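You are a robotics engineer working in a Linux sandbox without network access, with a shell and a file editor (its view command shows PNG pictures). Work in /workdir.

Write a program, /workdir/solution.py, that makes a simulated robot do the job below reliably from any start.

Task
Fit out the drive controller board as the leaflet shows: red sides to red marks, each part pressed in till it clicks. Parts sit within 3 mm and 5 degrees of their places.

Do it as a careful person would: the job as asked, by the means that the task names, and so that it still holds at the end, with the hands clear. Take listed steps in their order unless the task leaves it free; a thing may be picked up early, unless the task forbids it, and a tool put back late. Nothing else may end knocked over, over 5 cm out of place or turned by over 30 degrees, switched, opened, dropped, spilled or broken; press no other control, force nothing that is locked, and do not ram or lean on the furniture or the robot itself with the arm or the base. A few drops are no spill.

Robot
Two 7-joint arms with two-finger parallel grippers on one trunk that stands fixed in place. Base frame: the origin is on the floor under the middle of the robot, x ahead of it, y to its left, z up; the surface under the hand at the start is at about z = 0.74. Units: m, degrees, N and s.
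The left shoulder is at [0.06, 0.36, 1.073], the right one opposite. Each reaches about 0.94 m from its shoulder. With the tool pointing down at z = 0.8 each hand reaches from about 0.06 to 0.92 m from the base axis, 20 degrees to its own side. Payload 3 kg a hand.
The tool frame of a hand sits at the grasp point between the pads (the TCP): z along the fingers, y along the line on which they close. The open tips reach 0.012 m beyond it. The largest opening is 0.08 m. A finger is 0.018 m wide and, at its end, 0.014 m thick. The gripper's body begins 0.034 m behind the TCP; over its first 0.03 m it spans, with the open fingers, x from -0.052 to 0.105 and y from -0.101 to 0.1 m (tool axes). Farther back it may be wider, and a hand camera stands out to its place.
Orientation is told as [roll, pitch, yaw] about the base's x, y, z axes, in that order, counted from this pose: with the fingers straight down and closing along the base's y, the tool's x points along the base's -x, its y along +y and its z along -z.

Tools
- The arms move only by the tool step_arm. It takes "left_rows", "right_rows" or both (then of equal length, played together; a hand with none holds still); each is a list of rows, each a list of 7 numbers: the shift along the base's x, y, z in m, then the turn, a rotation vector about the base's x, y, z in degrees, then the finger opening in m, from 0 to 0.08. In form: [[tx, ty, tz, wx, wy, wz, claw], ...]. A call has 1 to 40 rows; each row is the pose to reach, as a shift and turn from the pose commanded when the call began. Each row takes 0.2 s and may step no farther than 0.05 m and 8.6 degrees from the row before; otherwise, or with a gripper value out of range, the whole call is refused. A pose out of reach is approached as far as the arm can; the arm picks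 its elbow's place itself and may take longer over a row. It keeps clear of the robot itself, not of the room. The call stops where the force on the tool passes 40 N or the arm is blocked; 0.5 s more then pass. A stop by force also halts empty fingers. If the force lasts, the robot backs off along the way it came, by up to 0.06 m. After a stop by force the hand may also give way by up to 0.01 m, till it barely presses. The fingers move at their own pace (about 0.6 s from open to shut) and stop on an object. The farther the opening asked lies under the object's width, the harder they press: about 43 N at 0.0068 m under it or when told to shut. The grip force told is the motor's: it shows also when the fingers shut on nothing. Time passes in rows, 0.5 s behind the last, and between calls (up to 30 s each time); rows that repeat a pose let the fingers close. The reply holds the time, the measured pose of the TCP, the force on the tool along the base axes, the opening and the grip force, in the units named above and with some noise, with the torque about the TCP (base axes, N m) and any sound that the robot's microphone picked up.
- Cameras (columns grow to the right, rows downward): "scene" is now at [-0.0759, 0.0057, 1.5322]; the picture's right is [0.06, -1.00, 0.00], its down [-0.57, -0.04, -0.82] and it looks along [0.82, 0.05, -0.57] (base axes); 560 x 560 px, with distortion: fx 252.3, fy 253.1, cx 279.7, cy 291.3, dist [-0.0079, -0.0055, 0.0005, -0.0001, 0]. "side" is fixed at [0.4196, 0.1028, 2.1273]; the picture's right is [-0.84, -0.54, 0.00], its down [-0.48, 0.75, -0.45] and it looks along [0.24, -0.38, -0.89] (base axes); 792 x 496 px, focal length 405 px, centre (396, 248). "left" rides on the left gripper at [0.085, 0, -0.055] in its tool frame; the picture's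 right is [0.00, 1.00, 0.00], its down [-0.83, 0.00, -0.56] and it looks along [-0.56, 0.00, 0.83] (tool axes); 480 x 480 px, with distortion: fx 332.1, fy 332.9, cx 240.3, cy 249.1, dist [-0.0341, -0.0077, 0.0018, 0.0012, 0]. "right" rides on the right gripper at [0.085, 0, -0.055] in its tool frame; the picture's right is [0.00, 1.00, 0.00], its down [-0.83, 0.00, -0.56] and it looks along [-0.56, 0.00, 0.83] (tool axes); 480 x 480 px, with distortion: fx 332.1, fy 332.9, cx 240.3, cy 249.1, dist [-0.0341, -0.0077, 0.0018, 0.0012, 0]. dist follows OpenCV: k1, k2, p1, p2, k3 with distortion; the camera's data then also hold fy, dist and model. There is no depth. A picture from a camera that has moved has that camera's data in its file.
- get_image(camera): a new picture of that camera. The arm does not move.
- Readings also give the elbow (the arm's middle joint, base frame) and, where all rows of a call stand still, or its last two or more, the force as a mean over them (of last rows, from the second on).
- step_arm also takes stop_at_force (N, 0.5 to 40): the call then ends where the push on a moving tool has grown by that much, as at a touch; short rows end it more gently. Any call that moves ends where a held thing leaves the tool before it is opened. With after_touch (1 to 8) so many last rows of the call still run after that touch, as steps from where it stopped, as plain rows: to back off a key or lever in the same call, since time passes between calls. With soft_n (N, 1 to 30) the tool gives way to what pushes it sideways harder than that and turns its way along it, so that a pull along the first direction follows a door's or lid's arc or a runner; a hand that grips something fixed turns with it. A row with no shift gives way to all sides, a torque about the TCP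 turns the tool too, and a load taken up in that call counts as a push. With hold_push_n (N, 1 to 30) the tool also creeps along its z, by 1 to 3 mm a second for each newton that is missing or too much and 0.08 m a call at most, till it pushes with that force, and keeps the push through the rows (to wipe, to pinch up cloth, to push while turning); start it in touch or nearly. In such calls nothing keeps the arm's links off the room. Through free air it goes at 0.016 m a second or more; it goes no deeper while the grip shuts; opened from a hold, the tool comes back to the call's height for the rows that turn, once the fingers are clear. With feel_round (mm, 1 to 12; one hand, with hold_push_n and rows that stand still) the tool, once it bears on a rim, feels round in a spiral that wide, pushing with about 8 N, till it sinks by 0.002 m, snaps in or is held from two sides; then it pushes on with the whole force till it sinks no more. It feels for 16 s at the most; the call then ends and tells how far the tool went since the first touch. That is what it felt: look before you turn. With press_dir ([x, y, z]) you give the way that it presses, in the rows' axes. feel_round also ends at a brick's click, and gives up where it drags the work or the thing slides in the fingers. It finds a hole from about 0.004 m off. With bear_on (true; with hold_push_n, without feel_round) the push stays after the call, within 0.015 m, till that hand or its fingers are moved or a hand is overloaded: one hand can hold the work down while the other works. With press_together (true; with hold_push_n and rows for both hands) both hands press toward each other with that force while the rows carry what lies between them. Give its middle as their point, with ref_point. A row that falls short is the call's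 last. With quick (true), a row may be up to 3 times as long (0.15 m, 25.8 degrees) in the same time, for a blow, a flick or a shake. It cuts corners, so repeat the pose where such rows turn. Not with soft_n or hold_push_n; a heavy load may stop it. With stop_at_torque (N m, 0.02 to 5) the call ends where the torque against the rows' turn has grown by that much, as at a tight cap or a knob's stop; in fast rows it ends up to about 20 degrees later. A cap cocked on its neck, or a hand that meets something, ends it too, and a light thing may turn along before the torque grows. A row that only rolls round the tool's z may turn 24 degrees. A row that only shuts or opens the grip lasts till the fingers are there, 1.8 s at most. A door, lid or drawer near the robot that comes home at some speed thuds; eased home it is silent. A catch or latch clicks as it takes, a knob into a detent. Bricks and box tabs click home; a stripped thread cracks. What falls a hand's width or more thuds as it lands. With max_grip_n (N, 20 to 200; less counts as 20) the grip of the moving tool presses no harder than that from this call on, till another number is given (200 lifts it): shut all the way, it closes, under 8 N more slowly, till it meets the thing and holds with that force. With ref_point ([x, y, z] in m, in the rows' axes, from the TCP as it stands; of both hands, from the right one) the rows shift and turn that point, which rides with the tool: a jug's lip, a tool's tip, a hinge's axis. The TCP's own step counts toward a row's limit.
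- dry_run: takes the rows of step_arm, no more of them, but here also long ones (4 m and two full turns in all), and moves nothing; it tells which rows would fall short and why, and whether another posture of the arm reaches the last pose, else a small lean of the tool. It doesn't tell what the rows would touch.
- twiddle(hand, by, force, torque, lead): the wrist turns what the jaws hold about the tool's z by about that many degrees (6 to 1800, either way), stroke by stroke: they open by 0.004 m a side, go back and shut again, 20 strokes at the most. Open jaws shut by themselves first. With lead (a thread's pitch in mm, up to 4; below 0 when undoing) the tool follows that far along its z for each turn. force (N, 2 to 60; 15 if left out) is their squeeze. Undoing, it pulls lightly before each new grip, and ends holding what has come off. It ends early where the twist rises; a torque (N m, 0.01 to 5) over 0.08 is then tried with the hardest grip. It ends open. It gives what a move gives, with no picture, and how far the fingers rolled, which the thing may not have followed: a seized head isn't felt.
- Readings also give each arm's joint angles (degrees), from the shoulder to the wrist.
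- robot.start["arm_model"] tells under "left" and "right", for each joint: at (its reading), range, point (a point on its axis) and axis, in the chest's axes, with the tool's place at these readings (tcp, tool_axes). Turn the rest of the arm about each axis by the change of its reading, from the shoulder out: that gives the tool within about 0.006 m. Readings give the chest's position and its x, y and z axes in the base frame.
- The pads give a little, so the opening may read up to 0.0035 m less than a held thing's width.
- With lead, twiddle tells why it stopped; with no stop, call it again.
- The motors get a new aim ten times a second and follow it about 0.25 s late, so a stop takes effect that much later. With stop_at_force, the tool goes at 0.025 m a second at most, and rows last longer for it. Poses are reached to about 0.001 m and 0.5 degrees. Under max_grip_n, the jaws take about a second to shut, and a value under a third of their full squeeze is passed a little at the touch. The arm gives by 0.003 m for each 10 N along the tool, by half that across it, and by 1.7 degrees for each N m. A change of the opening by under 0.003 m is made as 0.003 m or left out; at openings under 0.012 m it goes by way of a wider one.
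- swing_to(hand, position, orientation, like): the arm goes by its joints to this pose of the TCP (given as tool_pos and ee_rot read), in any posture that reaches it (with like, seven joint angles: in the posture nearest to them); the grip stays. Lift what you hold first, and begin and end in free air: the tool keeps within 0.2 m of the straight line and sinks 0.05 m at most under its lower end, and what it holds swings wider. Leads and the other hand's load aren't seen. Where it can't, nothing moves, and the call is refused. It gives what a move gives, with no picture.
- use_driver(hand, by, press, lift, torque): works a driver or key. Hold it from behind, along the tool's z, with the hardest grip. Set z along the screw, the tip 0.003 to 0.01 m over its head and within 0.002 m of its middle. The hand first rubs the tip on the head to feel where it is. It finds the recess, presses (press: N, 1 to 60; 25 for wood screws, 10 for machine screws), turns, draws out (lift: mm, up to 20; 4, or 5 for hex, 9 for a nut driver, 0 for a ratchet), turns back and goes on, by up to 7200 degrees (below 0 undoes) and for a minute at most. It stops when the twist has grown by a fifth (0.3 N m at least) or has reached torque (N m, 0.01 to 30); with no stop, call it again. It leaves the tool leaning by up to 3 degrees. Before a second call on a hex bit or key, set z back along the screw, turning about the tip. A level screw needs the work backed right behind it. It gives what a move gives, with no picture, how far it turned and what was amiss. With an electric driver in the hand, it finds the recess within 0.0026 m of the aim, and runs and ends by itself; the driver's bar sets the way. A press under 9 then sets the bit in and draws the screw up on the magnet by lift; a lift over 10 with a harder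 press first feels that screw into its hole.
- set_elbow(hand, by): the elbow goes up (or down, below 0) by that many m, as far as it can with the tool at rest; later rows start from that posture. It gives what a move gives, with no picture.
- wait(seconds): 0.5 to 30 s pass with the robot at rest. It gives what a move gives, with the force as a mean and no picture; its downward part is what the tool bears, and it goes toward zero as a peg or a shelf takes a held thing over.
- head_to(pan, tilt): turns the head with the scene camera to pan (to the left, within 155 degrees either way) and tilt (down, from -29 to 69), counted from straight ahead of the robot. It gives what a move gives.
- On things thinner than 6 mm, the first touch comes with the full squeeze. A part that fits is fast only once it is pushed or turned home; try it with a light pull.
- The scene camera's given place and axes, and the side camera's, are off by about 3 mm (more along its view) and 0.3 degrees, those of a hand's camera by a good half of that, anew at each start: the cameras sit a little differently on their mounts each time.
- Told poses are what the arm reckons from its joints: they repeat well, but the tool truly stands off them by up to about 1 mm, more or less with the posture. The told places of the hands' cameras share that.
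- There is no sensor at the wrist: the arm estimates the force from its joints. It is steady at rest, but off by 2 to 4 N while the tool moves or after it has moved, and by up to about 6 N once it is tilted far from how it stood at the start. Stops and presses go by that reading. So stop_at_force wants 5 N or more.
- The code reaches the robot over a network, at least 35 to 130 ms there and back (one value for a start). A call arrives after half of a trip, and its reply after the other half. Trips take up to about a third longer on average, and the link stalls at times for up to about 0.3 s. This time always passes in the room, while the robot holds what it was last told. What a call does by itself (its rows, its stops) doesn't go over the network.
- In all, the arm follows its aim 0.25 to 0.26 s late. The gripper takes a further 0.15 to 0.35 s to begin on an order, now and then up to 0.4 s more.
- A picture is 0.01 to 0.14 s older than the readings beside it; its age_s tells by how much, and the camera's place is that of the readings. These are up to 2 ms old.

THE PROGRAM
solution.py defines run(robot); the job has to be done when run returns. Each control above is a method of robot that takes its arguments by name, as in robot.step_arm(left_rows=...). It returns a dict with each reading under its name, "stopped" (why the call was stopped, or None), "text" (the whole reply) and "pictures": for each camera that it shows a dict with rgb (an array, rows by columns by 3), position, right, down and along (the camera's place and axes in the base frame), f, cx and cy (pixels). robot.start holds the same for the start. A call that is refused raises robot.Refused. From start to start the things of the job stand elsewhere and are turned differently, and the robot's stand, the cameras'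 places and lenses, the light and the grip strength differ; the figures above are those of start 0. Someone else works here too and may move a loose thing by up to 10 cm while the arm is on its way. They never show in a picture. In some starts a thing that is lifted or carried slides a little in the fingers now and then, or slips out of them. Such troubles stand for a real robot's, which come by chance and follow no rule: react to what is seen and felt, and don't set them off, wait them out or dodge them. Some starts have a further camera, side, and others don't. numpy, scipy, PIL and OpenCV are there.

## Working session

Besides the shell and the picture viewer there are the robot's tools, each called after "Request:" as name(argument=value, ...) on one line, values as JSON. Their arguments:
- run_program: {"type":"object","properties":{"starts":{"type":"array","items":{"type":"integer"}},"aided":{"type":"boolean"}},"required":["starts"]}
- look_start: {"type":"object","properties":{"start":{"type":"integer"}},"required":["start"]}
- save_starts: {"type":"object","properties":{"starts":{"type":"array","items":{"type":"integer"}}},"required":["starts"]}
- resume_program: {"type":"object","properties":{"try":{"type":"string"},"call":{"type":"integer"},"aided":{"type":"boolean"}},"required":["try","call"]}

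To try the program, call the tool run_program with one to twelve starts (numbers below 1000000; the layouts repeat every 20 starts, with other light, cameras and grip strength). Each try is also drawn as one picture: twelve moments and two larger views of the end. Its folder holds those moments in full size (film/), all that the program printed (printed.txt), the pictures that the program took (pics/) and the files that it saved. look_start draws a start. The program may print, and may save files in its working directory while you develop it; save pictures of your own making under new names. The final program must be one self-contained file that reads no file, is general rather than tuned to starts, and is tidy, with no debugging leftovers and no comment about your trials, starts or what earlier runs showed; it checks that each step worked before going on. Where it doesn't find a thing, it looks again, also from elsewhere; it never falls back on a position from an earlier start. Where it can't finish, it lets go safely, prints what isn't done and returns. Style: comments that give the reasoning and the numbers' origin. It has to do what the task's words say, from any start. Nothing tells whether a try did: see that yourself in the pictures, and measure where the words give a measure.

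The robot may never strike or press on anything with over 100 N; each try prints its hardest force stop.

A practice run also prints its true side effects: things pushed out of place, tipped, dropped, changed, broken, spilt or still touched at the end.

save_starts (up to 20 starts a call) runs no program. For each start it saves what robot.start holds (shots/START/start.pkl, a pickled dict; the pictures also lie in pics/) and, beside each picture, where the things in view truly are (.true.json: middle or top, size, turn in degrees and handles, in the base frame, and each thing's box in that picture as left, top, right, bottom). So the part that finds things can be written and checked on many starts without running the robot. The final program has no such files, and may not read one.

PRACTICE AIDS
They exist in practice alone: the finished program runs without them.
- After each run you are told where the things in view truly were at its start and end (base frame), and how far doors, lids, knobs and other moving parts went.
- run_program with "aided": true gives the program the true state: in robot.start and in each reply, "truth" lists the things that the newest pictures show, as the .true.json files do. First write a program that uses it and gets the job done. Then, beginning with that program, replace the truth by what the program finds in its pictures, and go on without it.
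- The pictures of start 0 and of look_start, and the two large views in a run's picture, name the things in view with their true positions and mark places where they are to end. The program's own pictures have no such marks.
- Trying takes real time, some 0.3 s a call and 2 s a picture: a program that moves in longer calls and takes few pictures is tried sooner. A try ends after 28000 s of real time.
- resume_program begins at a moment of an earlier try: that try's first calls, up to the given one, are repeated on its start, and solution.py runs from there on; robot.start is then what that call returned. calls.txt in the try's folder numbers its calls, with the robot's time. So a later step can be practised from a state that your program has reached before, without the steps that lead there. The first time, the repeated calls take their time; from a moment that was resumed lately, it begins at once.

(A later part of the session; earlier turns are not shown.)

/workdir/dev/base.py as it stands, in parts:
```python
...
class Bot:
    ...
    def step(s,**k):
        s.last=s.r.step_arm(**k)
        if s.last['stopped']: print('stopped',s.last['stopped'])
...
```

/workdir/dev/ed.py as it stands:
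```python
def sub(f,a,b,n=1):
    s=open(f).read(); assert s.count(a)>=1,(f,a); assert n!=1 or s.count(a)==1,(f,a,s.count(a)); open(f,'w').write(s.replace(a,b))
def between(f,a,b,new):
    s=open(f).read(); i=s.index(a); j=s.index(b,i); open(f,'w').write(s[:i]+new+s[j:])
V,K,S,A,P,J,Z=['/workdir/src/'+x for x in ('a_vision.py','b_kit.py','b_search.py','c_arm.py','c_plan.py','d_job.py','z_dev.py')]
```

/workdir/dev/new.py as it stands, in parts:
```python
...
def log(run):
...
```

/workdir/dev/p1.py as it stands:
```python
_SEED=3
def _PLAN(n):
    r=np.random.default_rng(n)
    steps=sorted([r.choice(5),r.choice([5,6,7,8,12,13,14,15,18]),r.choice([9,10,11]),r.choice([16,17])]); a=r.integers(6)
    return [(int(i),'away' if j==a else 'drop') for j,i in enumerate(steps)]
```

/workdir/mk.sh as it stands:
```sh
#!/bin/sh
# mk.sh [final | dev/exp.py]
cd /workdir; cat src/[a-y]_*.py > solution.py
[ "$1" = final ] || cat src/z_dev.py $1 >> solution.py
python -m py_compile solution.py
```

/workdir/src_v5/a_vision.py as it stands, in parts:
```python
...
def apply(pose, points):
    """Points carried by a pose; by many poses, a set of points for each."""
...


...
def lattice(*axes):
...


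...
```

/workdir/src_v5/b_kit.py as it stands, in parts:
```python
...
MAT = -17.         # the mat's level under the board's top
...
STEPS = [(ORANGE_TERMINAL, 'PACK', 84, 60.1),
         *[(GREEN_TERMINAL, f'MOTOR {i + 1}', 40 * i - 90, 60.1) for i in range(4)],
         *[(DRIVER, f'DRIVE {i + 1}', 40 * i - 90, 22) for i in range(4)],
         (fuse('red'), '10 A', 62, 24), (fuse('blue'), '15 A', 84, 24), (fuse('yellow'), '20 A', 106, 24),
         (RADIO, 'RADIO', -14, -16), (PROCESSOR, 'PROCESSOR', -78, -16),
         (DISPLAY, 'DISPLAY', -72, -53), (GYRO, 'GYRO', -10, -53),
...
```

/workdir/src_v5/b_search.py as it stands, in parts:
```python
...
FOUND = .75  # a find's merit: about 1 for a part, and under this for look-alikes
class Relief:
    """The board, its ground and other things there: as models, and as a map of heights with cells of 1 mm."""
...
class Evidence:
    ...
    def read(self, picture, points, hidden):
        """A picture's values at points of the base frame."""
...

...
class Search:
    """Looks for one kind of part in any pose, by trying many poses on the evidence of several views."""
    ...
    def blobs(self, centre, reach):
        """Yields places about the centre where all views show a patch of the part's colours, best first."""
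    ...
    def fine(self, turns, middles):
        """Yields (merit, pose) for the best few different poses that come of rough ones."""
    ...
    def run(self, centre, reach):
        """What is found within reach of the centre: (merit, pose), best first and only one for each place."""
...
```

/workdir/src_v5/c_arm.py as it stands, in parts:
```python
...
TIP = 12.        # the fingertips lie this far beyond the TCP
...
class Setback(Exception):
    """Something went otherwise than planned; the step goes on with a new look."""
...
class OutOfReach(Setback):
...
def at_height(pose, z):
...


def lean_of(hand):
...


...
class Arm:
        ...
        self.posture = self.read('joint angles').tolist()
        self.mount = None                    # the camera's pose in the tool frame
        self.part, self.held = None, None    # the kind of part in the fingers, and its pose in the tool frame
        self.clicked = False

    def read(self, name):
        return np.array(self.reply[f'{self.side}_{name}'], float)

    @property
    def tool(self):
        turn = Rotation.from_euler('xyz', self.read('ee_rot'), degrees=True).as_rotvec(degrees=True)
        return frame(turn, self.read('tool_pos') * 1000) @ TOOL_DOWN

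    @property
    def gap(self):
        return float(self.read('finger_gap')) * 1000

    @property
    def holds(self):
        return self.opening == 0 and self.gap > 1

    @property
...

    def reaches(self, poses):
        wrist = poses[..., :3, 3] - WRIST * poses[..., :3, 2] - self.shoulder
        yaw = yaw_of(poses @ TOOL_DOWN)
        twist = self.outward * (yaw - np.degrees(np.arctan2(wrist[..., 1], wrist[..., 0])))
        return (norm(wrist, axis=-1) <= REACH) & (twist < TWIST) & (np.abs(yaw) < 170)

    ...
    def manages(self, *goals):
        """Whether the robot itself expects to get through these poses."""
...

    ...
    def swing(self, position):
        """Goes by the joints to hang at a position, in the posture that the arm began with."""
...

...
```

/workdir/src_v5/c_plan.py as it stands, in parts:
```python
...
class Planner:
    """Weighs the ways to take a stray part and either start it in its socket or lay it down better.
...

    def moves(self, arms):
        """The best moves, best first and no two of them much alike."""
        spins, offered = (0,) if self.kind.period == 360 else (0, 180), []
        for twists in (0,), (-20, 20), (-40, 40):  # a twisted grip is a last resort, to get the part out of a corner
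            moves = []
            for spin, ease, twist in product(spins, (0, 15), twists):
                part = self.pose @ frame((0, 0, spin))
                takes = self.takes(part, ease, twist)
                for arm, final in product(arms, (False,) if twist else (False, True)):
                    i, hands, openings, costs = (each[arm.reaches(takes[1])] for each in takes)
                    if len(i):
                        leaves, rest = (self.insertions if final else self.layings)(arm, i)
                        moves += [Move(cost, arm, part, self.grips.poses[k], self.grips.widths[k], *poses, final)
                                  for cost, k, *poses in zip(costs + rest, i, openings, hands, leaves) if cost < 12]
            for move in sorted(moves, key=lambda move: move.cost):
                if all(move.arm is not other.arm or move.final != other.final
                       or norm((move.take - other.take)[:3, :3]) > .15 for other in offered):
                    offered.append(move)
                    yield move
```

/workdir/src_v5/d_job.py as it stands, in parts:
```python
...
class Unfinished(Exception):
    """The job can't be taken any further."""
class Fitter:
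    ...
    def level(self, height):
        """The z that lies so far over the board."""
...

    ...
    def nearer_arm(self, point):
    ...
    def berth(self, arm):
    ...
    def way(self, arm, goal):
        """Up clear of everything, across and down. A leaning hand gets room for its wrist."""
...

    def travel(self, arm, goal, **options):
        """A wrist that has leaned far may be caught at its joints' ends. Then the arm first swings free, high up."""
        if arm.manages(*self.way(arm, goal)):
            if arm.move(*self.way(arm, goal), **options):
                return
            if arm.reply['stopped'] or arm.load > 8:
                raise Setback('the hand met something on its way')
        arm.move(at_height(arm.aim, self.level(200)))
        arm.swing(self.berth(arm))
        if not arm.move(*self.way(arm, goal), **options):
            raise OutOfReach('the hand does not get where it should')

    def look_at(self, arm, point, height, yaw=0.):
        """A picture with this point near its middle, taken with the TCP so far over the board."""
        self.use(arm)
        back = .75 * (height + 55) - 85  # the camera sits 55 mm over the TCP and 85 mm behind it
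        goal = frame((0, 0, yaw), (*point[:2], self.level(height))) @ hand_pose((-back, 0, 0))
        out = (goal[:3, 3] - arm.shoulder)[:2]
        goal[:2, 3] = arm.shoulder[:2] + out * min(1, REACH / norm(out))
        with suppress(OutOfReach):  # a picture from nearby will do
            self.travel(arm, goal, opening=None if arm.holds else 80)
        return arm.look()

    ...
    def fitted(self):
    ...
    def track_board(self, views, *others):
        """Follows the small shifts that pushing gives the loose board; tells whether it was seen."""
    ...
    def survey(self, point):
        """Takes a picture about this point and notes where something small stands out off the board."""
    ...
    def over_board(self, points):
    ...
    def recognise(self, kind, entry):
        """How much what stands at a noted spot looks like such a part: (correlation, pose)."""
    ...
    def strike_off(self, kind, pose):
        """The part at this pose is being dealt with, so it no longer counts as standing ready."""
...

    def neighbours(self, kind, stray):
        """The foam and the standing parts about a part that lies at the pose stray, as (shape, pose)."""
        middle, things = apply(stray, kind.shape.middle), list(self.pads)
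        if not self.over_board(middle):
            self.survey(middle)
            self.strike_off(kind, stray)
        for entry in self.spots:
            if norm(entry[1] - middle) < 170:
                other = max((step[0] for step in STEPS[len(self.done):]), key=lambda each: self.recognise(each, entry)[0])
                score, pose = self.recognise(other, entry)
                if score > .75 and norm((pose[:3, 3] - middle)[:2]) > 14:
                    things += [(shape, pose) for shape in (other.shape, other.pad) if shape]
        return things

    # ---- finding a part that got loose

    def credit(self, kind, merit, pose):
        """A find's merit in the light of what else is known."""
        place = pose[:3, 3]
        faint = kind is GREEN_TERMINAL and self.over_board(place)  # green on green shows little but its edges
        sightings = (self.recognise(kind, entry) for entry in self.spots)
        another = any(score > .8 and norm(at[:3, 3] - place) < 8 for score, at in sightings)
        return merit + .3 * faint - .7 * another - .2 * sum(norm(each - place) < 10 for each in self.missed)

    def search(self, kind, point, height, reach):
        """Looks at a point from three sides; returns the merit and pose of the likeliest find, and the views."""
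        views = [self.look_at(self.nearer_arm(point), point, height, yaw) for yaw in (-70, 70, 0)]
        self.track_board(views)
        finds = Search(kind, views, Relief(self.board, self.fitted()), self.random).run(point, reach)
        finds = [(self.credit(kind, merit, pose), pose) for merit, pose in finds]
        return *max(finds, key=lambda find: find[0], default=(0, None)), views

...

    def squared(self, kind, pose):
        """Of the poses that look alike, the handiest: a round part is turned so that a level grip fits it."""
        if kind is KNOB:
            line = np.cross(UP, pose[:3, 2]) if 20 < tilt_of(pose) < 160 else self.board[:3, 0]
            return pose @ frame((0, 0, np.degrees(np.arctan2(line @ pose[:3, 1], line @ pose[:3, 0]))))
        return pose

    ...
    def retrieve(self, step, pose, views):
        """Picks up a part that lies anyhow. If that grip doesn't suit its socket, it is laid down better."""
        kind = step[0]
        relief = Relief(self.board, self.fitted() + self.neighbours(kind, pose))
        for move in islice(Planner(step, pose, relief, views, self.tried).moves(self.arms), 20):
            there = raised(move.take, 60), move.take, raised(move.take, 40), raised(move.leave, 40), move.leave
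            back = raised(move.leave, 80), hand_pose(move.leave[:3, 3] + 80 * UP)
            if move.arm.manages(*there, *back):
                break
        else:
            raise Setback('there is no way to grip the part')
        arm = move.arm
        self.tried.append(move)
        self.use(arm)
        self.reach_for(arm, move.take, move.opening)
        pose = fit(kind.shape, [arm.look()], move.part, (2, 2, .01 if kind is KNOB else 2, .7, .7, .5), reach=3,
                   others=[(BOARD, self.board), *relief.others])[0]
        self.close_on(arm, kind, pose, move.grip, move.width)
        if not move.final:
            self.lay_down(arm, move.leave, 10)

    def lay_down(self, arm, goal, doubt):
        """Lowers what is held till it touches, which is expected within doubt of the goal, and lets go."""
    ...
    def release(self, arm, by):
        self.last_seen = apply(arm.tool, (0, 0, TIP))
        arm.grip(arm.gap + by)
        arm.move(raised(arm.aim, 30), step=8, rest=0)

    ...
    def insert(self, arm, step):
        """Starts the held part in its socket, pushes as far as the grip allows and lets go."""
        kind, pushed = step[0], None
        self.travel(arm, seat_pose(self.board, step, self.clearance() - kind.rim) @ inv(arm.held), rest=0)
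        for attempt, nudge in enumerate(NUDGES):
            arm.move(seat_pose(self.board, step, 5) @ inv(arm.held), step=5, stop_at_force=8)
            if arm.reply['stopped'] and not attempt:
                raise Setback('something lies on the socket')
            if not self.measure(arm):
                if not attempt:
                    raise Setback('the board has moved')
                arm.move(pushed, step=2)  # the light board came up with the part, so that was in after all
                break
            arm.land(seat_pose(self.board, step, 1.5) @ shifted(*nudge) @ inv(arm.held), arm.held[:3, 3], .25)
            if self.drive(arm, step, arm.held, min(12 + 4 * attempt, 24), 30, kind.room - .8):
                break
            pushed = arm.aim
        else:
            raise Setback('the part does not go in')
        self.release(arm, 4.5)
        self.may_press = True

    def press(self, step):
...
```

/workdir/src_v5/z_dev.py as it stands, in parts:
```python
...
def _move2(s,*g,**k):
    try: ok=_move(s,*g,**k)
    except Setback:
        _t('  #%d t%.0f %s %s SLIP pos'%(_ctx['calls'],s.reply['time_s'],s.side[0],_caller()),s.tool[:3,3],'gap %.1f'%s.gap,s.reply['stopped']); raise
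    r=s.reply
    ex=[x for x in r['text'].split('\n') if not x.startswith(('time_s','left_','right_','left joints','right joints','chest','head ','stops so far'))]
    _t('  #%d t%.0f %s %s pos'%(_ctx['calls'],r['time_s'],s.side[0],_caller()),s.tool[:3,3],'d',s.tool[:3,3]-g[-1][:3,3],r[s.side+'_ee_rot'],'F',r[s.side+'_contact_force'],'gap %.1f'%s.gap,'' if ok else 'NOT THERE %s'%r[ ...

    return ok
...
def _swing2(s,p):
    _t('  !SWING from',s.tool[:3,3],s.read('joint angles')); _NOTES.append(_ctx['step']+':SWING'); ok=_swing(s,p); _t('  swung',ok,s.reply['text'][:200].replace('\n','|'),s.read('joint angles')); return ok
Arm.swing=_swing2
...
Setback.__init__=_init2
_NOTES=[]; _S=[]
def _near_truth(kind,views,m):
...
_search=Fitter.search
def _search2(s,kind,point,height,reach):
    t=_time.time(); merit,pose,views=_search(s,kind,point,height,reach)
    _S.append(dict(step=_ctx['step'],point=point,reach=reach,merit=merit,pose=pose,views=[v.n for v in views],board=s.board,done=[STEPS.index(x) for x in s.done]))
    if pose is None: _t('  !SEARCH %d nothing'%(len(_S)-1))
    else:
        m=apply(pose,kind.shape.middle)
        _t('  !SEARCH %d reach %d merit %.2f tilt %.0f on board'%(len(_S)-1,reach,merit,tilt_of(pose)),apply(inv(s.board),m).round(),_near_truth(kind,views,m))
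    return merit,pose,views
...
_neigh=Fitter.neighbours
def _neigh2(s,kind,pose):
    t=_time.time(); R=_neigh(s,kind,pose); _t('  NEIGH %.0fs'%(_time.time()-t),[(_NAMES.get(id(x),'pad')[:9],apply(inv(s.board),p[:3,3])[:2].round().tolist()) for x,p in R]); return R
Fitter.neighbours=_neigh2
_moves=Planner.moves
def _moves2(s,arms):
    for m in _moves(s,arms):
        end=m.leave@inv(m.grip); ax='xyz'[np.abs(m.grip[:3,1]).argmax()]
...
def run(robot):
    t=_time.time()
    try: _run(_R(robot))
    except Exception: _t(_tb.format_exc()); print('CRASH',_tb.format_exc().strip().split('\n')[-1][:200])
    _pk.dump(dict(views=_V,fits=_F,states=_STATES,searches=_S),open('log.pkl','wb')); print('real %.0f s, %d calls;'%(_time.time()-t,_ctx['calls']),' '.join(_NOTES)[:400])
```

```bash
cd /workdir && cat src/b_search.py
```

```text
# ------------------------------------------------------------------ finding a part in any pose

FOUND = .75  # a find's merit: about 1 for a part, and under this for look-alikes


class Relief:
    """The board, its ground and other things there: as models, and as a map of heights with cells of 1 mm."""
    ORIGIN = np.array([450, 100, 0])

    def __init__(self, board, others):
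        self.board, self.others = board, others
        self.things = [(shape, board) for shape in SCENERY] + others
        self.heights = np.full((900, 400), BENCH, np.float32)
        self.heights[145:755, 12:255] = MAT  # it is 626 x 258 mm; a rim is left off, as the board may have slid on it
        self.heights[:, 290:] += 2.5 * np.arange(110)  # the leaflet leans back from 190 mm behind the board's middle
        for shape, pose in self.things[1:]:
            for ranges in np.dstack([shape.low, shape.high]):
                corners = np.maximum(apply(inv(board) @ pose, lattice(*ranges)) + self.ORIGIN, (0, 0, BENCH))
                low, high = corners.min(0), corners.max(0)
                cells = self.heights[round(low[0]):round(high[0]), round(low[1]):round(high[1])]
                np.maximum(cells, high[2], out=cells)

    def over(self, points, margin=0, floor=BENCH, ceiling=np.inf):
        """How high these points lie over all that is within margin of them, its height counted within limits."""
        heights = cv2.dilate(self.heights, np.ones((2 * margin + 1,) * 2)) if margin else self.heights
        x, y, z = np.moveaxis(apply(inv(self.board), points) + self.ORIGIN, -1, 0)
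        return z - np.clip(heights[np.clip(x, 0, 899).astype(int), np.clip(y, 0, 399).astype(int)], floor, ceiling)


def tones(image):
    """Log brightness and two colour differences relative to it, so that shade changes only the first."""
    light = np.maximum(image[..., :1] * (5 / 3), 0) + 6
    return np.concatenate([np.log(light), image[..., 1:] / light], -1).astype(np.float32)


def painted(colour):
    """The tones of a model's colour as pictures show it on average: somewhat darker and paler."""
    return tones(colour) * np.float32([1, .85, .85]) - np.float32([.25, 0, 0])


def likeness(seen, expected, light=.4, hue=.07, pale=.2):
    """Log density of the tones seen, given how far brightness, hue and (by glare) saturation may stray."""
    strength = np.hypot(expected[..., 1], expected[..., 2]) + 1e-6
    off = seen - expected
    along = (off[..., 1] * expected[..., 1] + off[..., 2] * expected[..., 2]) / strength
    across_squared, spread = off[..., 1] ** 2 + off[..., 2] ** 2 - along ** 2, hue + pale * strength
    square = (off[..., 0] / light) ** 2 + (along / spread) ** 2 + across_squared / hue ** 2
    return -5 * np.log1p(square / 7) - np.log(15 * light * spread * hue)  # Student's law, for its wide tails


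class Evidence:
    """Tells for each pixel of a view how well it goes with the known things, and how far off they are."""
    GROUND, BOARD, PLATE = range(3)  # the first of the things

    def __init__(self, view, things):
        self.view = view
        self.matrix = np.array([[view.focal[0], 0, view.centre[0]], [0, view.focal[1], view.centre[1]], [0, 0, 1]])
        seen = cv2.undistort(view.image, self.matrix, np.array(view.distortion, float))
        self.tones = tones(cv2.GaussianBlur(seen, (0, 0), .7))
        self.depth, which, expected = self.draw([*things, (view.fingers, view.tool)])
        self.depth[which == len(things)], self.depth[which == self.GROUND] = 0, 600
        # A model may lie a pixel off.
        self.known = np.max([np.where(np.roll(which, shift, (0, 1)) <= self.BOARD, -9,
                                      likeness(self.tones, np.roll(expected, shift, (0, 1))))
                             for shift in ((0, 0), (0, 1), (0, -1), (1, 0), (-1, 0))], 0)
        grey = np.hypot(self.tones[..., 1], self.tones[..., 2]) < .22
        self.known[(which == self.PLATE) & grey] = 3.5  # bare metal may have any brightness
        board = self.admit(which == self.BOARD, which == self.BOARD, .14, .06)
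        mat = self.admit(which == self.GROUND, (which == self.GROUND) & grey, .08, .03)
        self.lighting = np.where((which == self.GROUND)[..., None], mat - painted(COLOURS['mat']),
                                 (board - painted(COLOURS['board'])) * np.float32([1, 0, 0]))
        # Whatever else is common on the ground, like foam or wood, is no sign of a part either.
        bins = tuple(np.clip(self.tones * (8, 14, 14) + (-14, 16, 16), 0, 39).astype(int).transpose(2, 0, 1))
        common = np.zeros((40, 40, 40))
        np.add.at(common, bins, (self.known < 0) * (which == self.GROUND) * 8 * 14 * 14 / which.size)
        self.otherwise = np.logaddexp(self.known, np.log(ndimage.gaussian_filter(common, .8)[bins] / 2 + .1))
        # Edges as the cosine and sine of twice their angle, so that they can be blurred. All clear
        # edges count the same, but those of known things nothing.
        dx, dy = (cv2.Sobel(self.tones * np.float32([1, 1.5, 1.5]), -1, i, 1 - i, scale=1 / 8) for i in (1, 0))
        xx, yy, xy = (dx * dx).sum(2), (dy * dy).sum(2), (dx * dy).sum(2)
        novel = cv2.dilate(cv2.GaussianBlur(np.float32(self.known < 1.5), (0, 0), 1.5), np.ones((5, 5)))
        usual = xx + yy + cv2.dilate(xx + yy, np.ones((5, 5))) / 3 + .025 ** 2
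        self.edges = np.array([yy - xx, -2 * xy]) * novel / usual

    def draw(self, things):
        """Pictures of these things: their distance, their number and their tones."""
        view = self.view
        rows, columns = np.indices(self.tones.shape[:2])
        rays = np.dstack([columns, rows, np.ones_like(rows)]) @ inv(self.matrix).T @ view.camera[:3, :3].T
        depths, which, colours = np.full(rows.shape, 600, np.float32), 0 * rows, np.zeros_like(self.tones)
        for i, (shape, pose) in enumerate(things):
            corners = apply(inv(view.camera) @ pose, shape.corners)
            pixels = ((corners / np.maximum(corners[:, 2:], 1)) @ self.matrix.T)[:, :2]
            (left, top), (right, bottom) = np.clip([pixels.min(0), pixels.max(0) + 2], 0, 1e4).astype(int)
            window = np.s_[top:bottom, left:right] if corners[:, 2].min() > 1 else np.s_[:, :]
            if rays[window].size:
                depth, _, colour = shape.cast(pose, view.eye, rays[window].reshape(-1, 3))
                nearer = depth.reshape(depths[window].shape) < depths[window]
                depths[window][nearer], colours[window][nearer] = depth[nearer.ravel()], colour[nearer.ravel()]
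                which[window][nearer] = i
        return depths, which, painted(colours)

    def admit(self, surface, sample, light, hue):
        """Takes a plain surface as known, lit or in shadow, and returns its tones from place to place.

        The lamp and its glare change them slowly across the picture, so they are a running median of
        the sample. Black and white squares in place of all other pixels leave that median as it is.
        """
        small = np.clip((self.tones[::4, ::4] - (4, 0, 0)) * 80 + 128, 0, 255)
        small = np.where(sample[::4, ::4, None], small, np.indices(small.shape[:2]).sum(0)[..., None] % 2 * 255)
        small = cv2.medianBlur(np.rint(small).astype(np.uint8), 25).astype(np.float32)
        local = (cv2.resize(small, surface.shape[::-1]) - 128) / 80 + np.float32([4, 0, 0])
        plain = np.logaddexp(likeness(self.tones, local, light, hue) - .3,
                             likeness(self.tones, local - np.float32([.45, 0, 0]), .25, hue * 1.3, .3) - 2)
        near = cv2.dilate(np.uint8(surface), np.ones((3, 3))) > 0
        self.known[near] = np.maximum(self.known, plain)[near]
        return local

    def pixels(self, local):
        """For columns of points in the camera's frame: their index in a flattened picture, and if they show."""
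        height, width = self.depth.shape
        column, row = ((local[..., i, :] / local[..., 2, :] * np.float32(self.matrix[i, i])
                        + np.float32(self.matrix[i, 2] + .5)).astype(np.int32) for i in (0, 1))
        pixel = np.where((column > 0) & (column < width) & (row > 0) & (row < height), row * width + column, 0)
        return pixel, (pixel > 0) & (local[..., 2, :] < self.depth.ravel()[pixel] + 2)

    def read(self, picture, points, hidden):
        """A picture's values at points of the base frame."""
        pixel, shown = self.pixels(apply(inv(self.view.camera), points).swapaxes(-1, -2))
        return np.where(shown, picture.ravel()[pixel], hidden)

    def favour(self, colours):
        """For each colour, in light and in shade: how much each pixel speaks for it, from -1 to 1."""
        maps = []
        for colour, shade in product(colours, (1, SIDE_LIGHT)):
            expected = painted(colour * shade)
            like = likeness(self.tones, expected)
            misfit = like - likeness(expected, expected)
            if shade == 1:  # an upward face is lit like the mat or the board about it
                like = np.logaddexp(like, likeness(self.tones, expected + self.lighting, .1, .04) - .7)
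            maps.append(np.maximum(like - self.otherwise, misfit * .7 - .7))
        return np.tanh(np.float32(maps) / 3)


class Looks:
    """What a kind of part shows toward each of many directions, as points on its faces and on its edges."""
    FACE, EDGE = 120, 60

    def __init__(self, kind):
        shape = kind.shape
        self.colours, colour_of = np.unique(shape.colour, axis=0, return_inverse=True)
        k = np.arange(400) + .5
        z, angle = 1 - k / 200, k * np.pi * (3 - np.sqrt(5))  # a Fibonacci lattice on the sphere
        self.directions = np.c_[np.sqrt(1 - z * z) * np.cos(angle), np.sqrt(1 - z * z) * np.sin(angle), z]
        self.radius = norm(np.ptp(shape.bounds, axis=0)) / 2
        grid = plane_grid((-1, -1), (1, 1), 0, 1 / 22).reshape(-1, 3) * self.radius
        askew = frame((30, -10, 0))  # lit like this, all three sides of a box differ
        tables, channels = [], []
        for direction in self.directions:
            eye = shape.middle + 200 * direction
            rays = Rotation.align_vectors(direction, UP)[0].apply(grid) - 200 * direction
            distance, solid, _ = shape.cast(np.eye(4), eye, rays)
            hits = np.flatnonzero(np.isfinite(distance))
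            # Small marks tell which way round it lies, so they get more than their share of the points.
            colour = colour_of[solid[hits]]
            share = np.cumsum((np.bincount(colour)[colour] + len(hits) / 12) ** -.6)
            chosen = hits[np.searchsorted(share, np.linspace(0, share[-1], self.FACE))]
            points, solid = eye + rays[chosen] * distance[chosen, None], solid[chosen]
            outward = (points - (shape.low + shape.high)[solid] / 2) / (shape.high - shape.low)[solid]
            normals = np.where(np.abs(outward) == np.abs(outward).max(1)[:, None], np.sign(outward), 0)
            edges, tangents, _, _ = shape.outline(askew, apply(askew, eye), ground='foreign')
            chosen = np.flatnonzero(edges[:, 2] > kind.pins - .1)
            chosen = chosen[np.linspace(0, len(chosen) - 1, self.EDGE).astype(int)]
            tables.append(((np.vstack([points, edges[chosen]]) - shape.middle).T, normals.T, tangents[chosen].T, len(hits)))
            channels.append(2 * colour_of[solid])
        self.points, self.normals, self.tangents, self.area = map(np.float32, zip(*tables))
        self.channel, self.area = np.array(channels), self.area / self.area.mean()
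        # Points of the body, which stays out of a socket even where the foot is in one.
        body = self.points[:, :, :self.FACE].transpose(0, 2, 1).reshape(-1, 3)
        self.body = np.random.default_rng(0).choice(body[body[:, 2] + shape.middle[2] > min(kind.depth, 9)], 40)
        self.foot = -shape.middle


looks_of = cache(Looks)


class Search:
    """Looks for one kind of part in any pose, by trying many poses on the evidence of several views."""
    QUARTER_TURNS = Rotation.create_group('O')

    def __init__(self, kind, views, relief, random):
        self.shape, self.looks, self.views, self.relief, self.random = kind.shape, looks_of(kind), views, relief, random
        self.evidence = [Evidence(view, relief.things) for view in views]
        self.favours = [seen.favour(self.looks.colours) for seen in self.evidence]
        # Blurred maps draw a rough pose in; sharp ones tell near poses apart.
        self.soft, self.sharp = ([(ndimage.gaussian_filter(favour, (0, blur, blur)),
                                   ndimage.gaussian_filter(seen.edges, (0, blur, blur)) * gain)
                                  for seen, favour in zip(self.evidence, self.favours)]
                                 for blur, gain in ((2, 2.2), (.7, 1.2)))

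    def score(self, maps, turns, middles):
        """How well the faces' colours and the edges' directions bear out each pose, less its sinking into things."""
        looks, face, total = self.looks, Looks.FACE, 0
        for seen, (favour, edges) in zip(self.evidence, maps):
            eye, axes = seen.view.eye, seen.view.camera[:3, :3]
            k = (np.float32(np.einsum('nij,ni->nj', turns, eye - middles)) @ np.float32(looks.directions.T)).argmax(1)
            rotation, middle = np.float32(axes.T @ turns), np.float32((middles - eye) @ axes)
            pixel, shown = seen.pixels(rotation @ looks.points[k] + middle[..., None])
            shaded = (np.float32(turns[:, 2:]) @ looks.normals[k])[:, 0] < .55
            faces = favour.ravel()[(looks.channel[k] + shaded) * seen.depth.size + pixel[:, :face]]
            flatten = rotation[:, :2] - middle[:, :2, None] / middle[:, 2:, None] * rotation[:, 2:]
            x, y = (flatten @ looks.tangents[k]).transpose(1, 0, 2)
            cos, sin = edges.reshape(2, -1)[:, pixel[:, face:]]
            lines = (cos * (x * x - y * y) + sin * 2 * x * y) / (x * x + y * y + .01)
            total += np.where(shown[:, :face], faces, -.05).mean(1) * looks.area[k] * .8
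            total += (lines * shown[:, face:]).mean(1)
        sunk = -self.relief.over(looks.body @ turns.transpose(0, 2, 1) + middles[:, None])
        # Thin feet hardly show. That they can't be under the mat or the board tells up from down.
        buried = -self.relief.over(turns @ looks.foot + middles, ceiling=0)
        return total / len(self.evidence) - np.clip(sunk - 1, 0, 3).mean(1) * .6 - np.clip(buried - 2, 0, 4) * .12

    def improve(self, turns, middles, *rounds):
        """Each round keeps so many poses, and of so many random variations of each the best."""
        for keep, tries, spread, maps in rounds:
            wobble = self.random.normal(0, spread, (keep * tries, 6))
            wobble[::tries] = 0
            each = np.repeat(np.arange(keep), tries)
            turns = Rotation.from_rotvec(wobble[:, :3] * 14, degrees=True) * turns[each]
            middles = middles[each] + wobble[:, 3:] * 2
            scores = self.score(maps, turns.as_matrix(), middles)
            best = scores.reshape(keep, tries).argmax(1) + np.arange(keep) * tries
            best = best[np.argsort(-scores[best])]
            turns, middles, scores = turns[best], middles[best], scores[best]
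        return turns, middles, scores

    def blobs(self, centre, reach):
        """Yields places about the centre where all views show a patch of the part's colours, best first."""
        floor, size = self.relief.board[2, 3] + MAT, self.looks.radius * .55
        places = np.vstack([plane_grid(centre[:2] - reach, centre[:2] + reach, floor + z, 3).reshape(-1, 3)
                            for z in range(-9, 46, 3)])
        places = places[self.relief.over(places) > 0]
        share = np.bincount(self.looks.channel.ravel() // 2, minlength=len(self.looks.colours)) / self.looks.channel.size
        votes = 0
        for seen, favour in zip(self.evidence, self.favours):
            patches = np.maximum(np.maximum(favour[::2], favour[1::2]), -.15) + .15
            patches = cv2.GaussianBlur(np.tensordot(np.float32(share), patches, 1), (0, 0), size)
            patches -= cv2.GaussianBlur(patches, (0, 0), size * 2.5) * .6
            votes += np.log(.03 + np.maximum(0, seen.read(patches, places, .03)))
        while votes.max() > -99:
            peak = places[votes.argmax()]
            votes[norm((places - peak) * (1, 1, .6), axis=1) < self.looks.radius * .8] = -99
            yield peak

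    def rough(self, place):
        """Rough poses at a place, begun from ones that lie flat and ones that lie anyhow."""
        flat = self.QUARTER_TURNS[self.random.integers(24, size=1500)]
        turns = Rotation.concatenate([Rotation.from_rotvec(self.random.uniform(0, 7, (1500, 1)) * UP) * flat,
                                      Rotation.random(2500, self.random)])
        middles = place + self.random.normal(0, self.looks.radius / 6, (4000, 3))
        return self.improve(turns, middles, (4000, 1, 0, self.soft), (200, 5, 1, self.soft), (100, 8, .7, self.soft))

    def fine(self, turns, middles):
        """Yields (merit, pose) for the best few different poses that come of rough ones."""
        rounds = (70, 20, .6, self.soft), (50, 25, .4, self.soft), (30, 30, .3, self.sharp), (20, 30, .2, self.sharp)
        turns, middles, _ = self.improve(turns, middles, (100, 12, .8, self.soft), *rounds[:2])
        # A box looks much the same turned by quarters, so those turns of the best pose get two chances each.
        flipped, pivot = turns[0] * self.QUARTER_TURNS, self.looks.body.mean(0)
        middles = np.vstack([middles[:26], *[middles[0] + turns[0].apply(pivot) - flipped.apply(pivot)] * 2])
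        turns = Rotation.concatenate([turns[:26], flipped, flipped])
        turns, middles, _ = self.improve(turns, middles, (74, 20, .7, self.soft), *rounds)
        tried = []
        for turn, middle in zip(turns, middles):
            if len(tried) < 4 and all((turn * other.inv()).magnitude() > .2 for other in tried):
                tried.append(turn)
                start = frame(turn.as_rotvec(degrees=True), middle) @ shifted(*-self.shape.middle)
                pose, support = fit(self.shape, self.views, start, (8, 8, 8, 3, 3, 3), reach=3,
                                    others=[(BOARD, self.relief.board), *self.relief.others])
                score = self.score(self.sharp, pose[None, :3, :3], apply(pose, self.shape.middle)[None])[0]
                yield score + support / 2, pose

    def run(self, centre, reach):
        """What is found within reach of the centre: (merit, pose), best first and only one for each place."""
        seeds = sorted(map(self.rough, islice(self.blobs(centre, reach), 14)), key=lambda seed: -seed[2][0])
        finds = sorted((find for seed in seeds[:6] for find in self.fine(*seed[:2])), key=lambda find: -find[0])
        middles = [apply(pose, self.shape.middle) for _, pose in finds]
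        return [find for i, find in enumerate(finds) if all(norm(middles[i] - other) > 11 for other in middles[:i])]
```

```bash
cd /workdir && export OMP_NUM_THREADS=1 OPENBLAS_NUM_THREADS=1 && python - <<'E'
exec(open('/workdir/dev/new.py').read())
V,F,St=log('015_start44')
vs=[v for v in V if v.step=='MOTOR 3' and 'search' in v.tag][3:6]
V2,F,St=log('015_start51')
vs+=[v for v in V2 if v.step=='PACK' and 'search' in v.tag][48:51]
im=np.vstack([np.hstack([v.rgb[::-1,::-1] for v in vs[i:i+3]]) for i in (0,3)])
cv2.imwrite('/tmp/a.png',im[...,::-1])
E
grep -n "reach_for<retrieve.*NOT THERE" runs/015_start51/trace.txt | cut -c1-130 | head -12
```

```text
246:  #230 t440 r reach_for<retrieve pos [ 794.5 -389.7  763. ] d [-0.19 -0.65  2.41] [1.2, -0.6, 0.3] F [0.4, -1.2, 1.5] gap 21.8
284:  #264 t548 r reach_for<retrieve pos [ 798.1 -388.5  764.1] d [-0.27  0.44  9.82] [-0.7, 4.2, -0.2] F [-0.1, -0.3, 1.2] gap 22
303:  #281 t601 r reach_for<retrieve pos [ 793.7 -380.8  763.1] d [ 0.65 -0.9   6.74] [0.0, 1.0, -89.9] F [0.4, -1.8, -0.1] gap 25
322:  #298 t649 r reach_for<retrieve pos [ 784.9 -388.   764.2] d [0.21 0.71 4.67] [-0.6, -5.1, 0.1] F [0.5, 0.0, 1.4] gap 21.8 NO
341:  #315 t701 r reach_for<retrieve pos [ 792.6 -375.4  766.4] d [-0.1  -0.06  8.31] [-2.2, 19.1, 89.2] F [-1.3, -0.4, 1.3] gap 2
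360:  #333 t753 r reach_for<retrieve pos [ 786.8 -389.1  764.2] d [ 0.24 -0.28  8.77] [-0.7, 5.0, 0.1] F [0.4, -1.2, 2.0] gap 22.2
417:  #384 t906 r reach_for<retrieve pos [ 793.2 -380.1  763.2] d [0.05 0.19 9.42] [0.9, 3.9, -90.7] F [-1.7, -1.1, 1.5] gap 25.8 
436:  #401 t955 r reach_for<retrieve pos [ 805.6 -389.   764.4] d [0.16 0.02 8.38] [0.0, 9.2, -0.3] F [-0.9, -1.2, 2.6] gap 22.4 N
```

View /tmp/a.png

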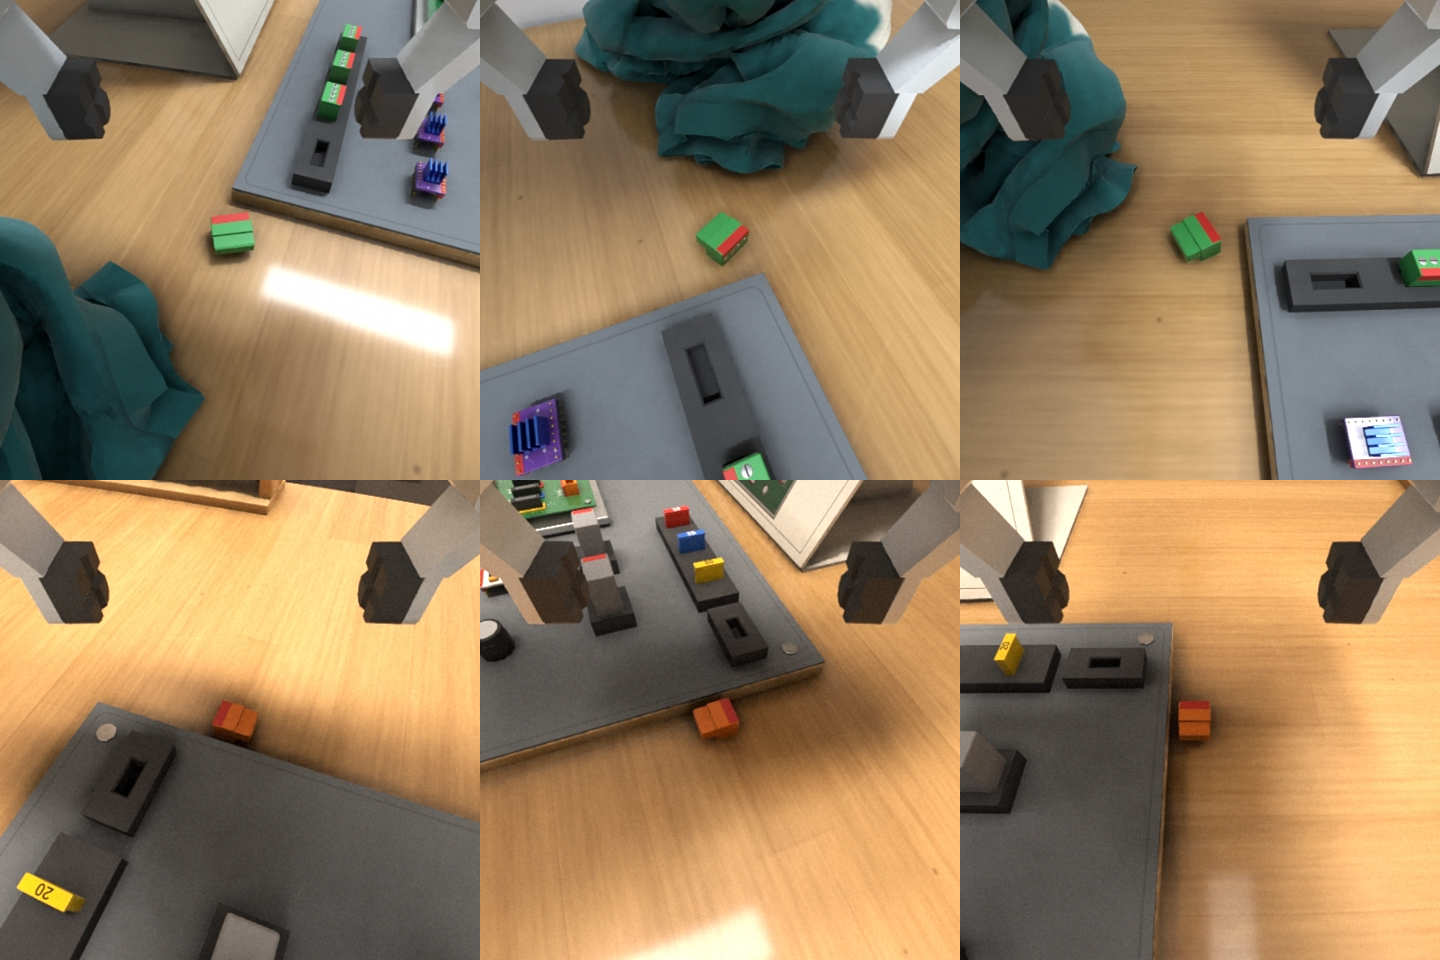

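```bash
cd /workdir && grep -h NEIGH runs/015_start4[458]/trace.txt | cut -c1-14 | tr '\n' ' '; python - <<'E'
exec(open('/workdir/dev/ed.py').read())
sub(S,'''    """The board, its ground and other things there: as models, and as a map of heights with cells of 1 mm."""
    ORIGIN = np.array([450, 100, 0])

    def __init__(self, board, others):''','''    """The board, its ground and other things there: as models, and as a map of heights with cells of 1 mm.

    The board may have slid on the mat, so the mat (626 x 258 mm) is taken wider or narrower by rim.
    """
    ORIGIN = np.array([450, 100, 0])

    def __init__(self, board, others, rim):''')
sub(S,'''        self.heights[145:755, 12:255] = MAT  # it is 626 x 258 mm; a rim is left off, as the board may have slid on it
''','''        self.heights[137 - rim:763 + rim, 5 - rim:263 + rim] = MAT
''')
between(S,'    def run(self, centre, reach):','        middles = [apply(pose','''    def run(self, centre, reach, guess):
        """What is found within reach of the centre: (merit, pose), best first and only one for each place."""
        seeds = sorted(map(self.rough, islice(self.blobs(centre, reach), 14)), key=lambda seed: -seed[2][0])[:6]
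        if guess is not None:
            guesses = np.array([guess] * 100)
            seeds.append((Rotation.from_matrix(guesses[:, :3, :3]), apply(guesses, self.shape.middle[None])[:, 0]))
        finds = sorted((find for seed in seeds for find in self.fine(*seed[:2])), key=lambda find: -find[0])
''')
sub(A,'''    def reaches(self, poses):''','''    @property
    def crooked(self):
        """The third joint rolls the elbow out of the arm's upright plane; 30 degrees bring it about 50 mm aside."""
        return abs(self.read('joint angles')[2]) > 30

    def reaches(self, poses):''')
between(J,'    def travel(self','    def look_at','''    def travel(self, arm, goal, **options):
        """Brings the hand to a pose, if need be by way of its berth, where the arm regains its first posture.

        The arm picks its elbow's place itself. Over many moves that creeps out sideways, toward whatever
        stands by, and a wrist that has leaned far may be caught at its joints' ends.
        """
        straighten = arm.crooked and lean_of(goal) < 1 and not arm.holds
        if not straighten and arm.manages(*self.way(arm, goal)):
            if arm.move(*self.way(arm, goal), **options):
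                return
            if arm.reply['stopped'] or arm.load > 8:
                raise Setback('the hand met something on its way')
        arm.move(at_height(arm.aim, self.level(200)))
        arm.swing(self.berth(arm))
        if not arm.move(*self.way(arm, goal), **options):
            raise OutOfReach('the hand does not get where it should')

''')
between(J,'    def neighbours(self','    # ---- finding a part that got','''    def standing(self, point, least):
        """Yields (kind, pose) of the parts that were seen standing about a point, at least this clearly."""
        for entry in self.spots:
            if norm(entry[1] - point) < 170:
                kind = max((step[0] for step in STEPS[len(self.done):]), key=lambda each: self.recognise(each, entry)[0])
                score, pose = self.recognise(kind, entry)
                if score > least:
                    yield kind, pose

    def neighbours(self, middle):
        """The foam and the standing parts about a stray part's middle, as (shape, pose)."""
        return self.pads + [(shape, pose) for kind, pose in self.standing(middle, .75)
                            for shape in (kind.shape, kind.pad) if shape and norm((pose[:3, 3] - middle)[:2]) > 14]

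''')
between(J,'    def search(self','    def squared','''    def search(self, kind, point, height, reach, guess=None):
        """Looks at a point from three sides; returns the merit and pose of the likeliest find, and the views."""
        views = [self.look_at(self.nearer_arm(point), point, height, yaw) for yaw in (-70, 70, 0)]
        self.track_board(views)
        others = [(other.shape, pose) for other, pose in self.standing(point, .85) if other is not kind]
        relief = Relief(self.board, self.fitted() + others, -8)
        finds = Search(kind, views, relief, self.random).run(point, reach, guess)
        finds = [(self.credit(kind, merit, pose), pose) for merit, pose in finds]
        return *max(finds, key=lambda find: find[0], default=(0, None)), views

    def confirm(self, kind, merit, pose, views):
        """Sees what else stands by a find, and looks at it closely unless it is clear and lies where expected."""
        middle = apply(pose, kind.shape.middle)
        if not self.over_board(middle):
            self.survey(middle)
            self.strike_off(kind, pose)
        if merit > FOUND + .15 and norm((middle - self.last_seen)[:2]) < 40:
            return merit, pose, views
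        again, pose, views = self.search(kind, middle, 70, 20, pose)
        agreed = norm(apply(pose, kind.shape.middle) - middle) < 5
        return max(again, agreed * (merit + again) / 2), pose, views

    def locate(self, kind):
        """Searches where the part was last seen, then all over the mat and about it. Returns its pose and views."""
        places = apply(self.board, lattice((-310, -200, -70, 70, 200, 310), (130, 10, -110), (0,)))
        places = sorted(places, key=lambda place: norm(place - self.last_seen))
        for bar in FOUND - np.array([0, .2, .35]):  # where nothing clear turns up, a fainter find has to do
            for point in (self.last_seen, *(places + self.random.normal(0, 8, (len(places), 3)))):
                merit, pose, views = self.search(kind, point, 95, 110)
                if merit > bar - .15:
                    merit, pose, views = self.confirm(kind, merit, pose, views)
                if merit > bar:
                    self.last_seen = apply(pose, kind.shape.middle)
                    return self.squared(kind, pose), views
        raise Unfinished(f'no {kind.name} is to be found')

''')
sub(J,'''        relief = Relief(self.board, self.fitted() + self.neighbours(kind, pose))
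        for move in islice(Planner(step, pose, relief, views, self.tried).moves(self.arms), 20):''','''        relief = Relief(self.board, self.fitted() + self.neighbours(self.last_seen), 3)
        # A retrieved part that won't go home may be the wrong way up, which shows best on the bare spot.
        direct = self.may_press or not self.tried
        for move in islice(Planner(step, pose, relief, views, self.tried).moves(self.arms, direct), 20):''')
sub(J,'''            self.lay_down(arm, move.leave, 10)
''','''            self.lay_down(arm, move.leave, 10)
''')
sub(J,'''        self.release(arm, 4.5)
        self.may_press = True
''','''        self.release(arm, 4.5)
''')
sub(J,'''        self.last_seen = apply(arm.tool, (0, 0, TIP))
        arm.grip''','''        self.last_seen, self.may_press = apply(arm.tool, (0, 0, TIP)), True
        arm.grip''')
sub(P,'''    def moves(self, arms):
        """The best moves, best first and no two of them much alike."""''','''    def moves(self, arms, direct):
        """The best moves, best first and no two of them much alike; straight to the socket only if direct."""''')
sub(P,"product(arms, (False,) if twist else (False, True))","product(arms, (False, True) if direct and not twist else (False,))")
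sub(Z,"def _search2(s,kind,point,height,reach):\n    t=_time.time(); merit,pose,views=_search(s,kind,point,height,reach)","def _search2(s,kind,point,height,reach,*g):\n    t=_time.time(); merit,pose,views=_search(s,kind,point,height,reach,*g)")
sub(Z,"def _neigh2(s,kind,pose):\n    t=_time.time(); R=_neigh(s,kind,pose)","def _neigh2(s,m):\n    t=_time.time(); R=_neigh(s,m)")
sub(Z,"def _moves2(s,arms):\n    for m in _moves(s,arms):","def _moves2(s,*a):\n    for m in _moves(s,*a):")
sub(Z,"    r=s.reply\n","    r=s.reply; _ELB[s.side]=max(_ELB.get(s.side,0),round(abs(r[s.side+'_elbow'][1])*1000))\n")
sub(Z,"_NOTES=[]; _S=[]","_NOTES=[]; _S=[]; _ELB={}")
sub(Z,"%d calls;'%(_time.time()-t,_ctx['calls'])","%d calls; elbows %s;'%(_time.time()-t,_ctx['calls'],list(_ELB.values()))")
sub(Z,"; _NOTES.append(_ctx['step']+':SWING')","; _NOTES.append('~' if s.crooked else _ctx['step']+':SWING')")
E
grep -n "def apply" -A6 src/a_vision.py; ./mk.sh
```

```text
  NEIGH 217s [   NEIGH 90s [(   NEIGH 147s [   NEIGH 152s [   NEIGH 169s [   NEIGH 97s [(   NEIGH 104s [   NEIGH 101s [   NEIGH 62s [(   NEIGH 79s [(   NEIGH 68s [(   NEIGH 76s [(   NEIGH 59s [(   NEIGH 47s [(   NEIGH 39s [(   NEIGH 46s [(   NEIGH 37s [(   NEIGH 37s [(   NEIGH 39s [(   NEIGH 44s [(   NEIGH 2s [('   NEIGH 0s [('   NEIGH 32s [(   NEIGH 0s [('   NEIGH 254s [   NEIGH 172s [   NEIGH 4s [('   NEIGH 92s [(   NEIGH 8s [('   NEIGH 43s [(   NEIGH 2s [('   NEIGH 0s [('   NEIGH 0s [('   NEIGH 0s [('   NEIGH 44s [(   NEIGH 252s [   NEIGH 6s [('   NEIGH 0s [('   NEIGH 158s [   NEIGH 69s [(   NEIGH 82s [(   NEIGH 65s [(   NEIGH 64s [(   NEIGH 52s [(   NEIGH 76s [(   NEIGH 45s [(   NEIGH 37s [(   NEIGH 35s [(   NEIGH 44s [(   NEIGH 36s [(   NEIGH 39s [(   NEIGH 37s [(   NEIGH 39s [(   NEIGH 44s [(   NEIGH 35s [(   NEIGH 37s [(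   NEIGH 39s [(   NEIGH 39s [(   NEIGH 7s [('   NEIGH 3s [('   NEIGH 0s [('   NEIGH 0s [('   NEIGH 0s [('   NEIGH 0s [('   NEIGH 0s [('   NEIGH 0s [('   NEIGH 0s [('   NEIGH 0s [('   NEIGH 0s [('   NEIGH 0s [('   NEIGH 0s [('   NEIGH 0s [('   NEIGH 0s [('   NEIGH 0s [('   NEIGH 0s [('   NEIGH 0s [('   NEIGH 26s [( 58:def apply(pose, points):
59-    """Points carried by a pose; by many poses, a set of points for each."""
60-    shift = pose[:3, 3] if pose.ndim == 2 else pose[..., None, :3, 3]
61-    return np.asarray(points) @ pose[..., :3, :3].swapaxes(-1, -2) + shift
62-
63-
64-def turned(pose, turn, about):
```

```bash
cd /workdir && ./mk.sh "dev/exp2.py dev/p1.py"
```

```text
(no output)
```

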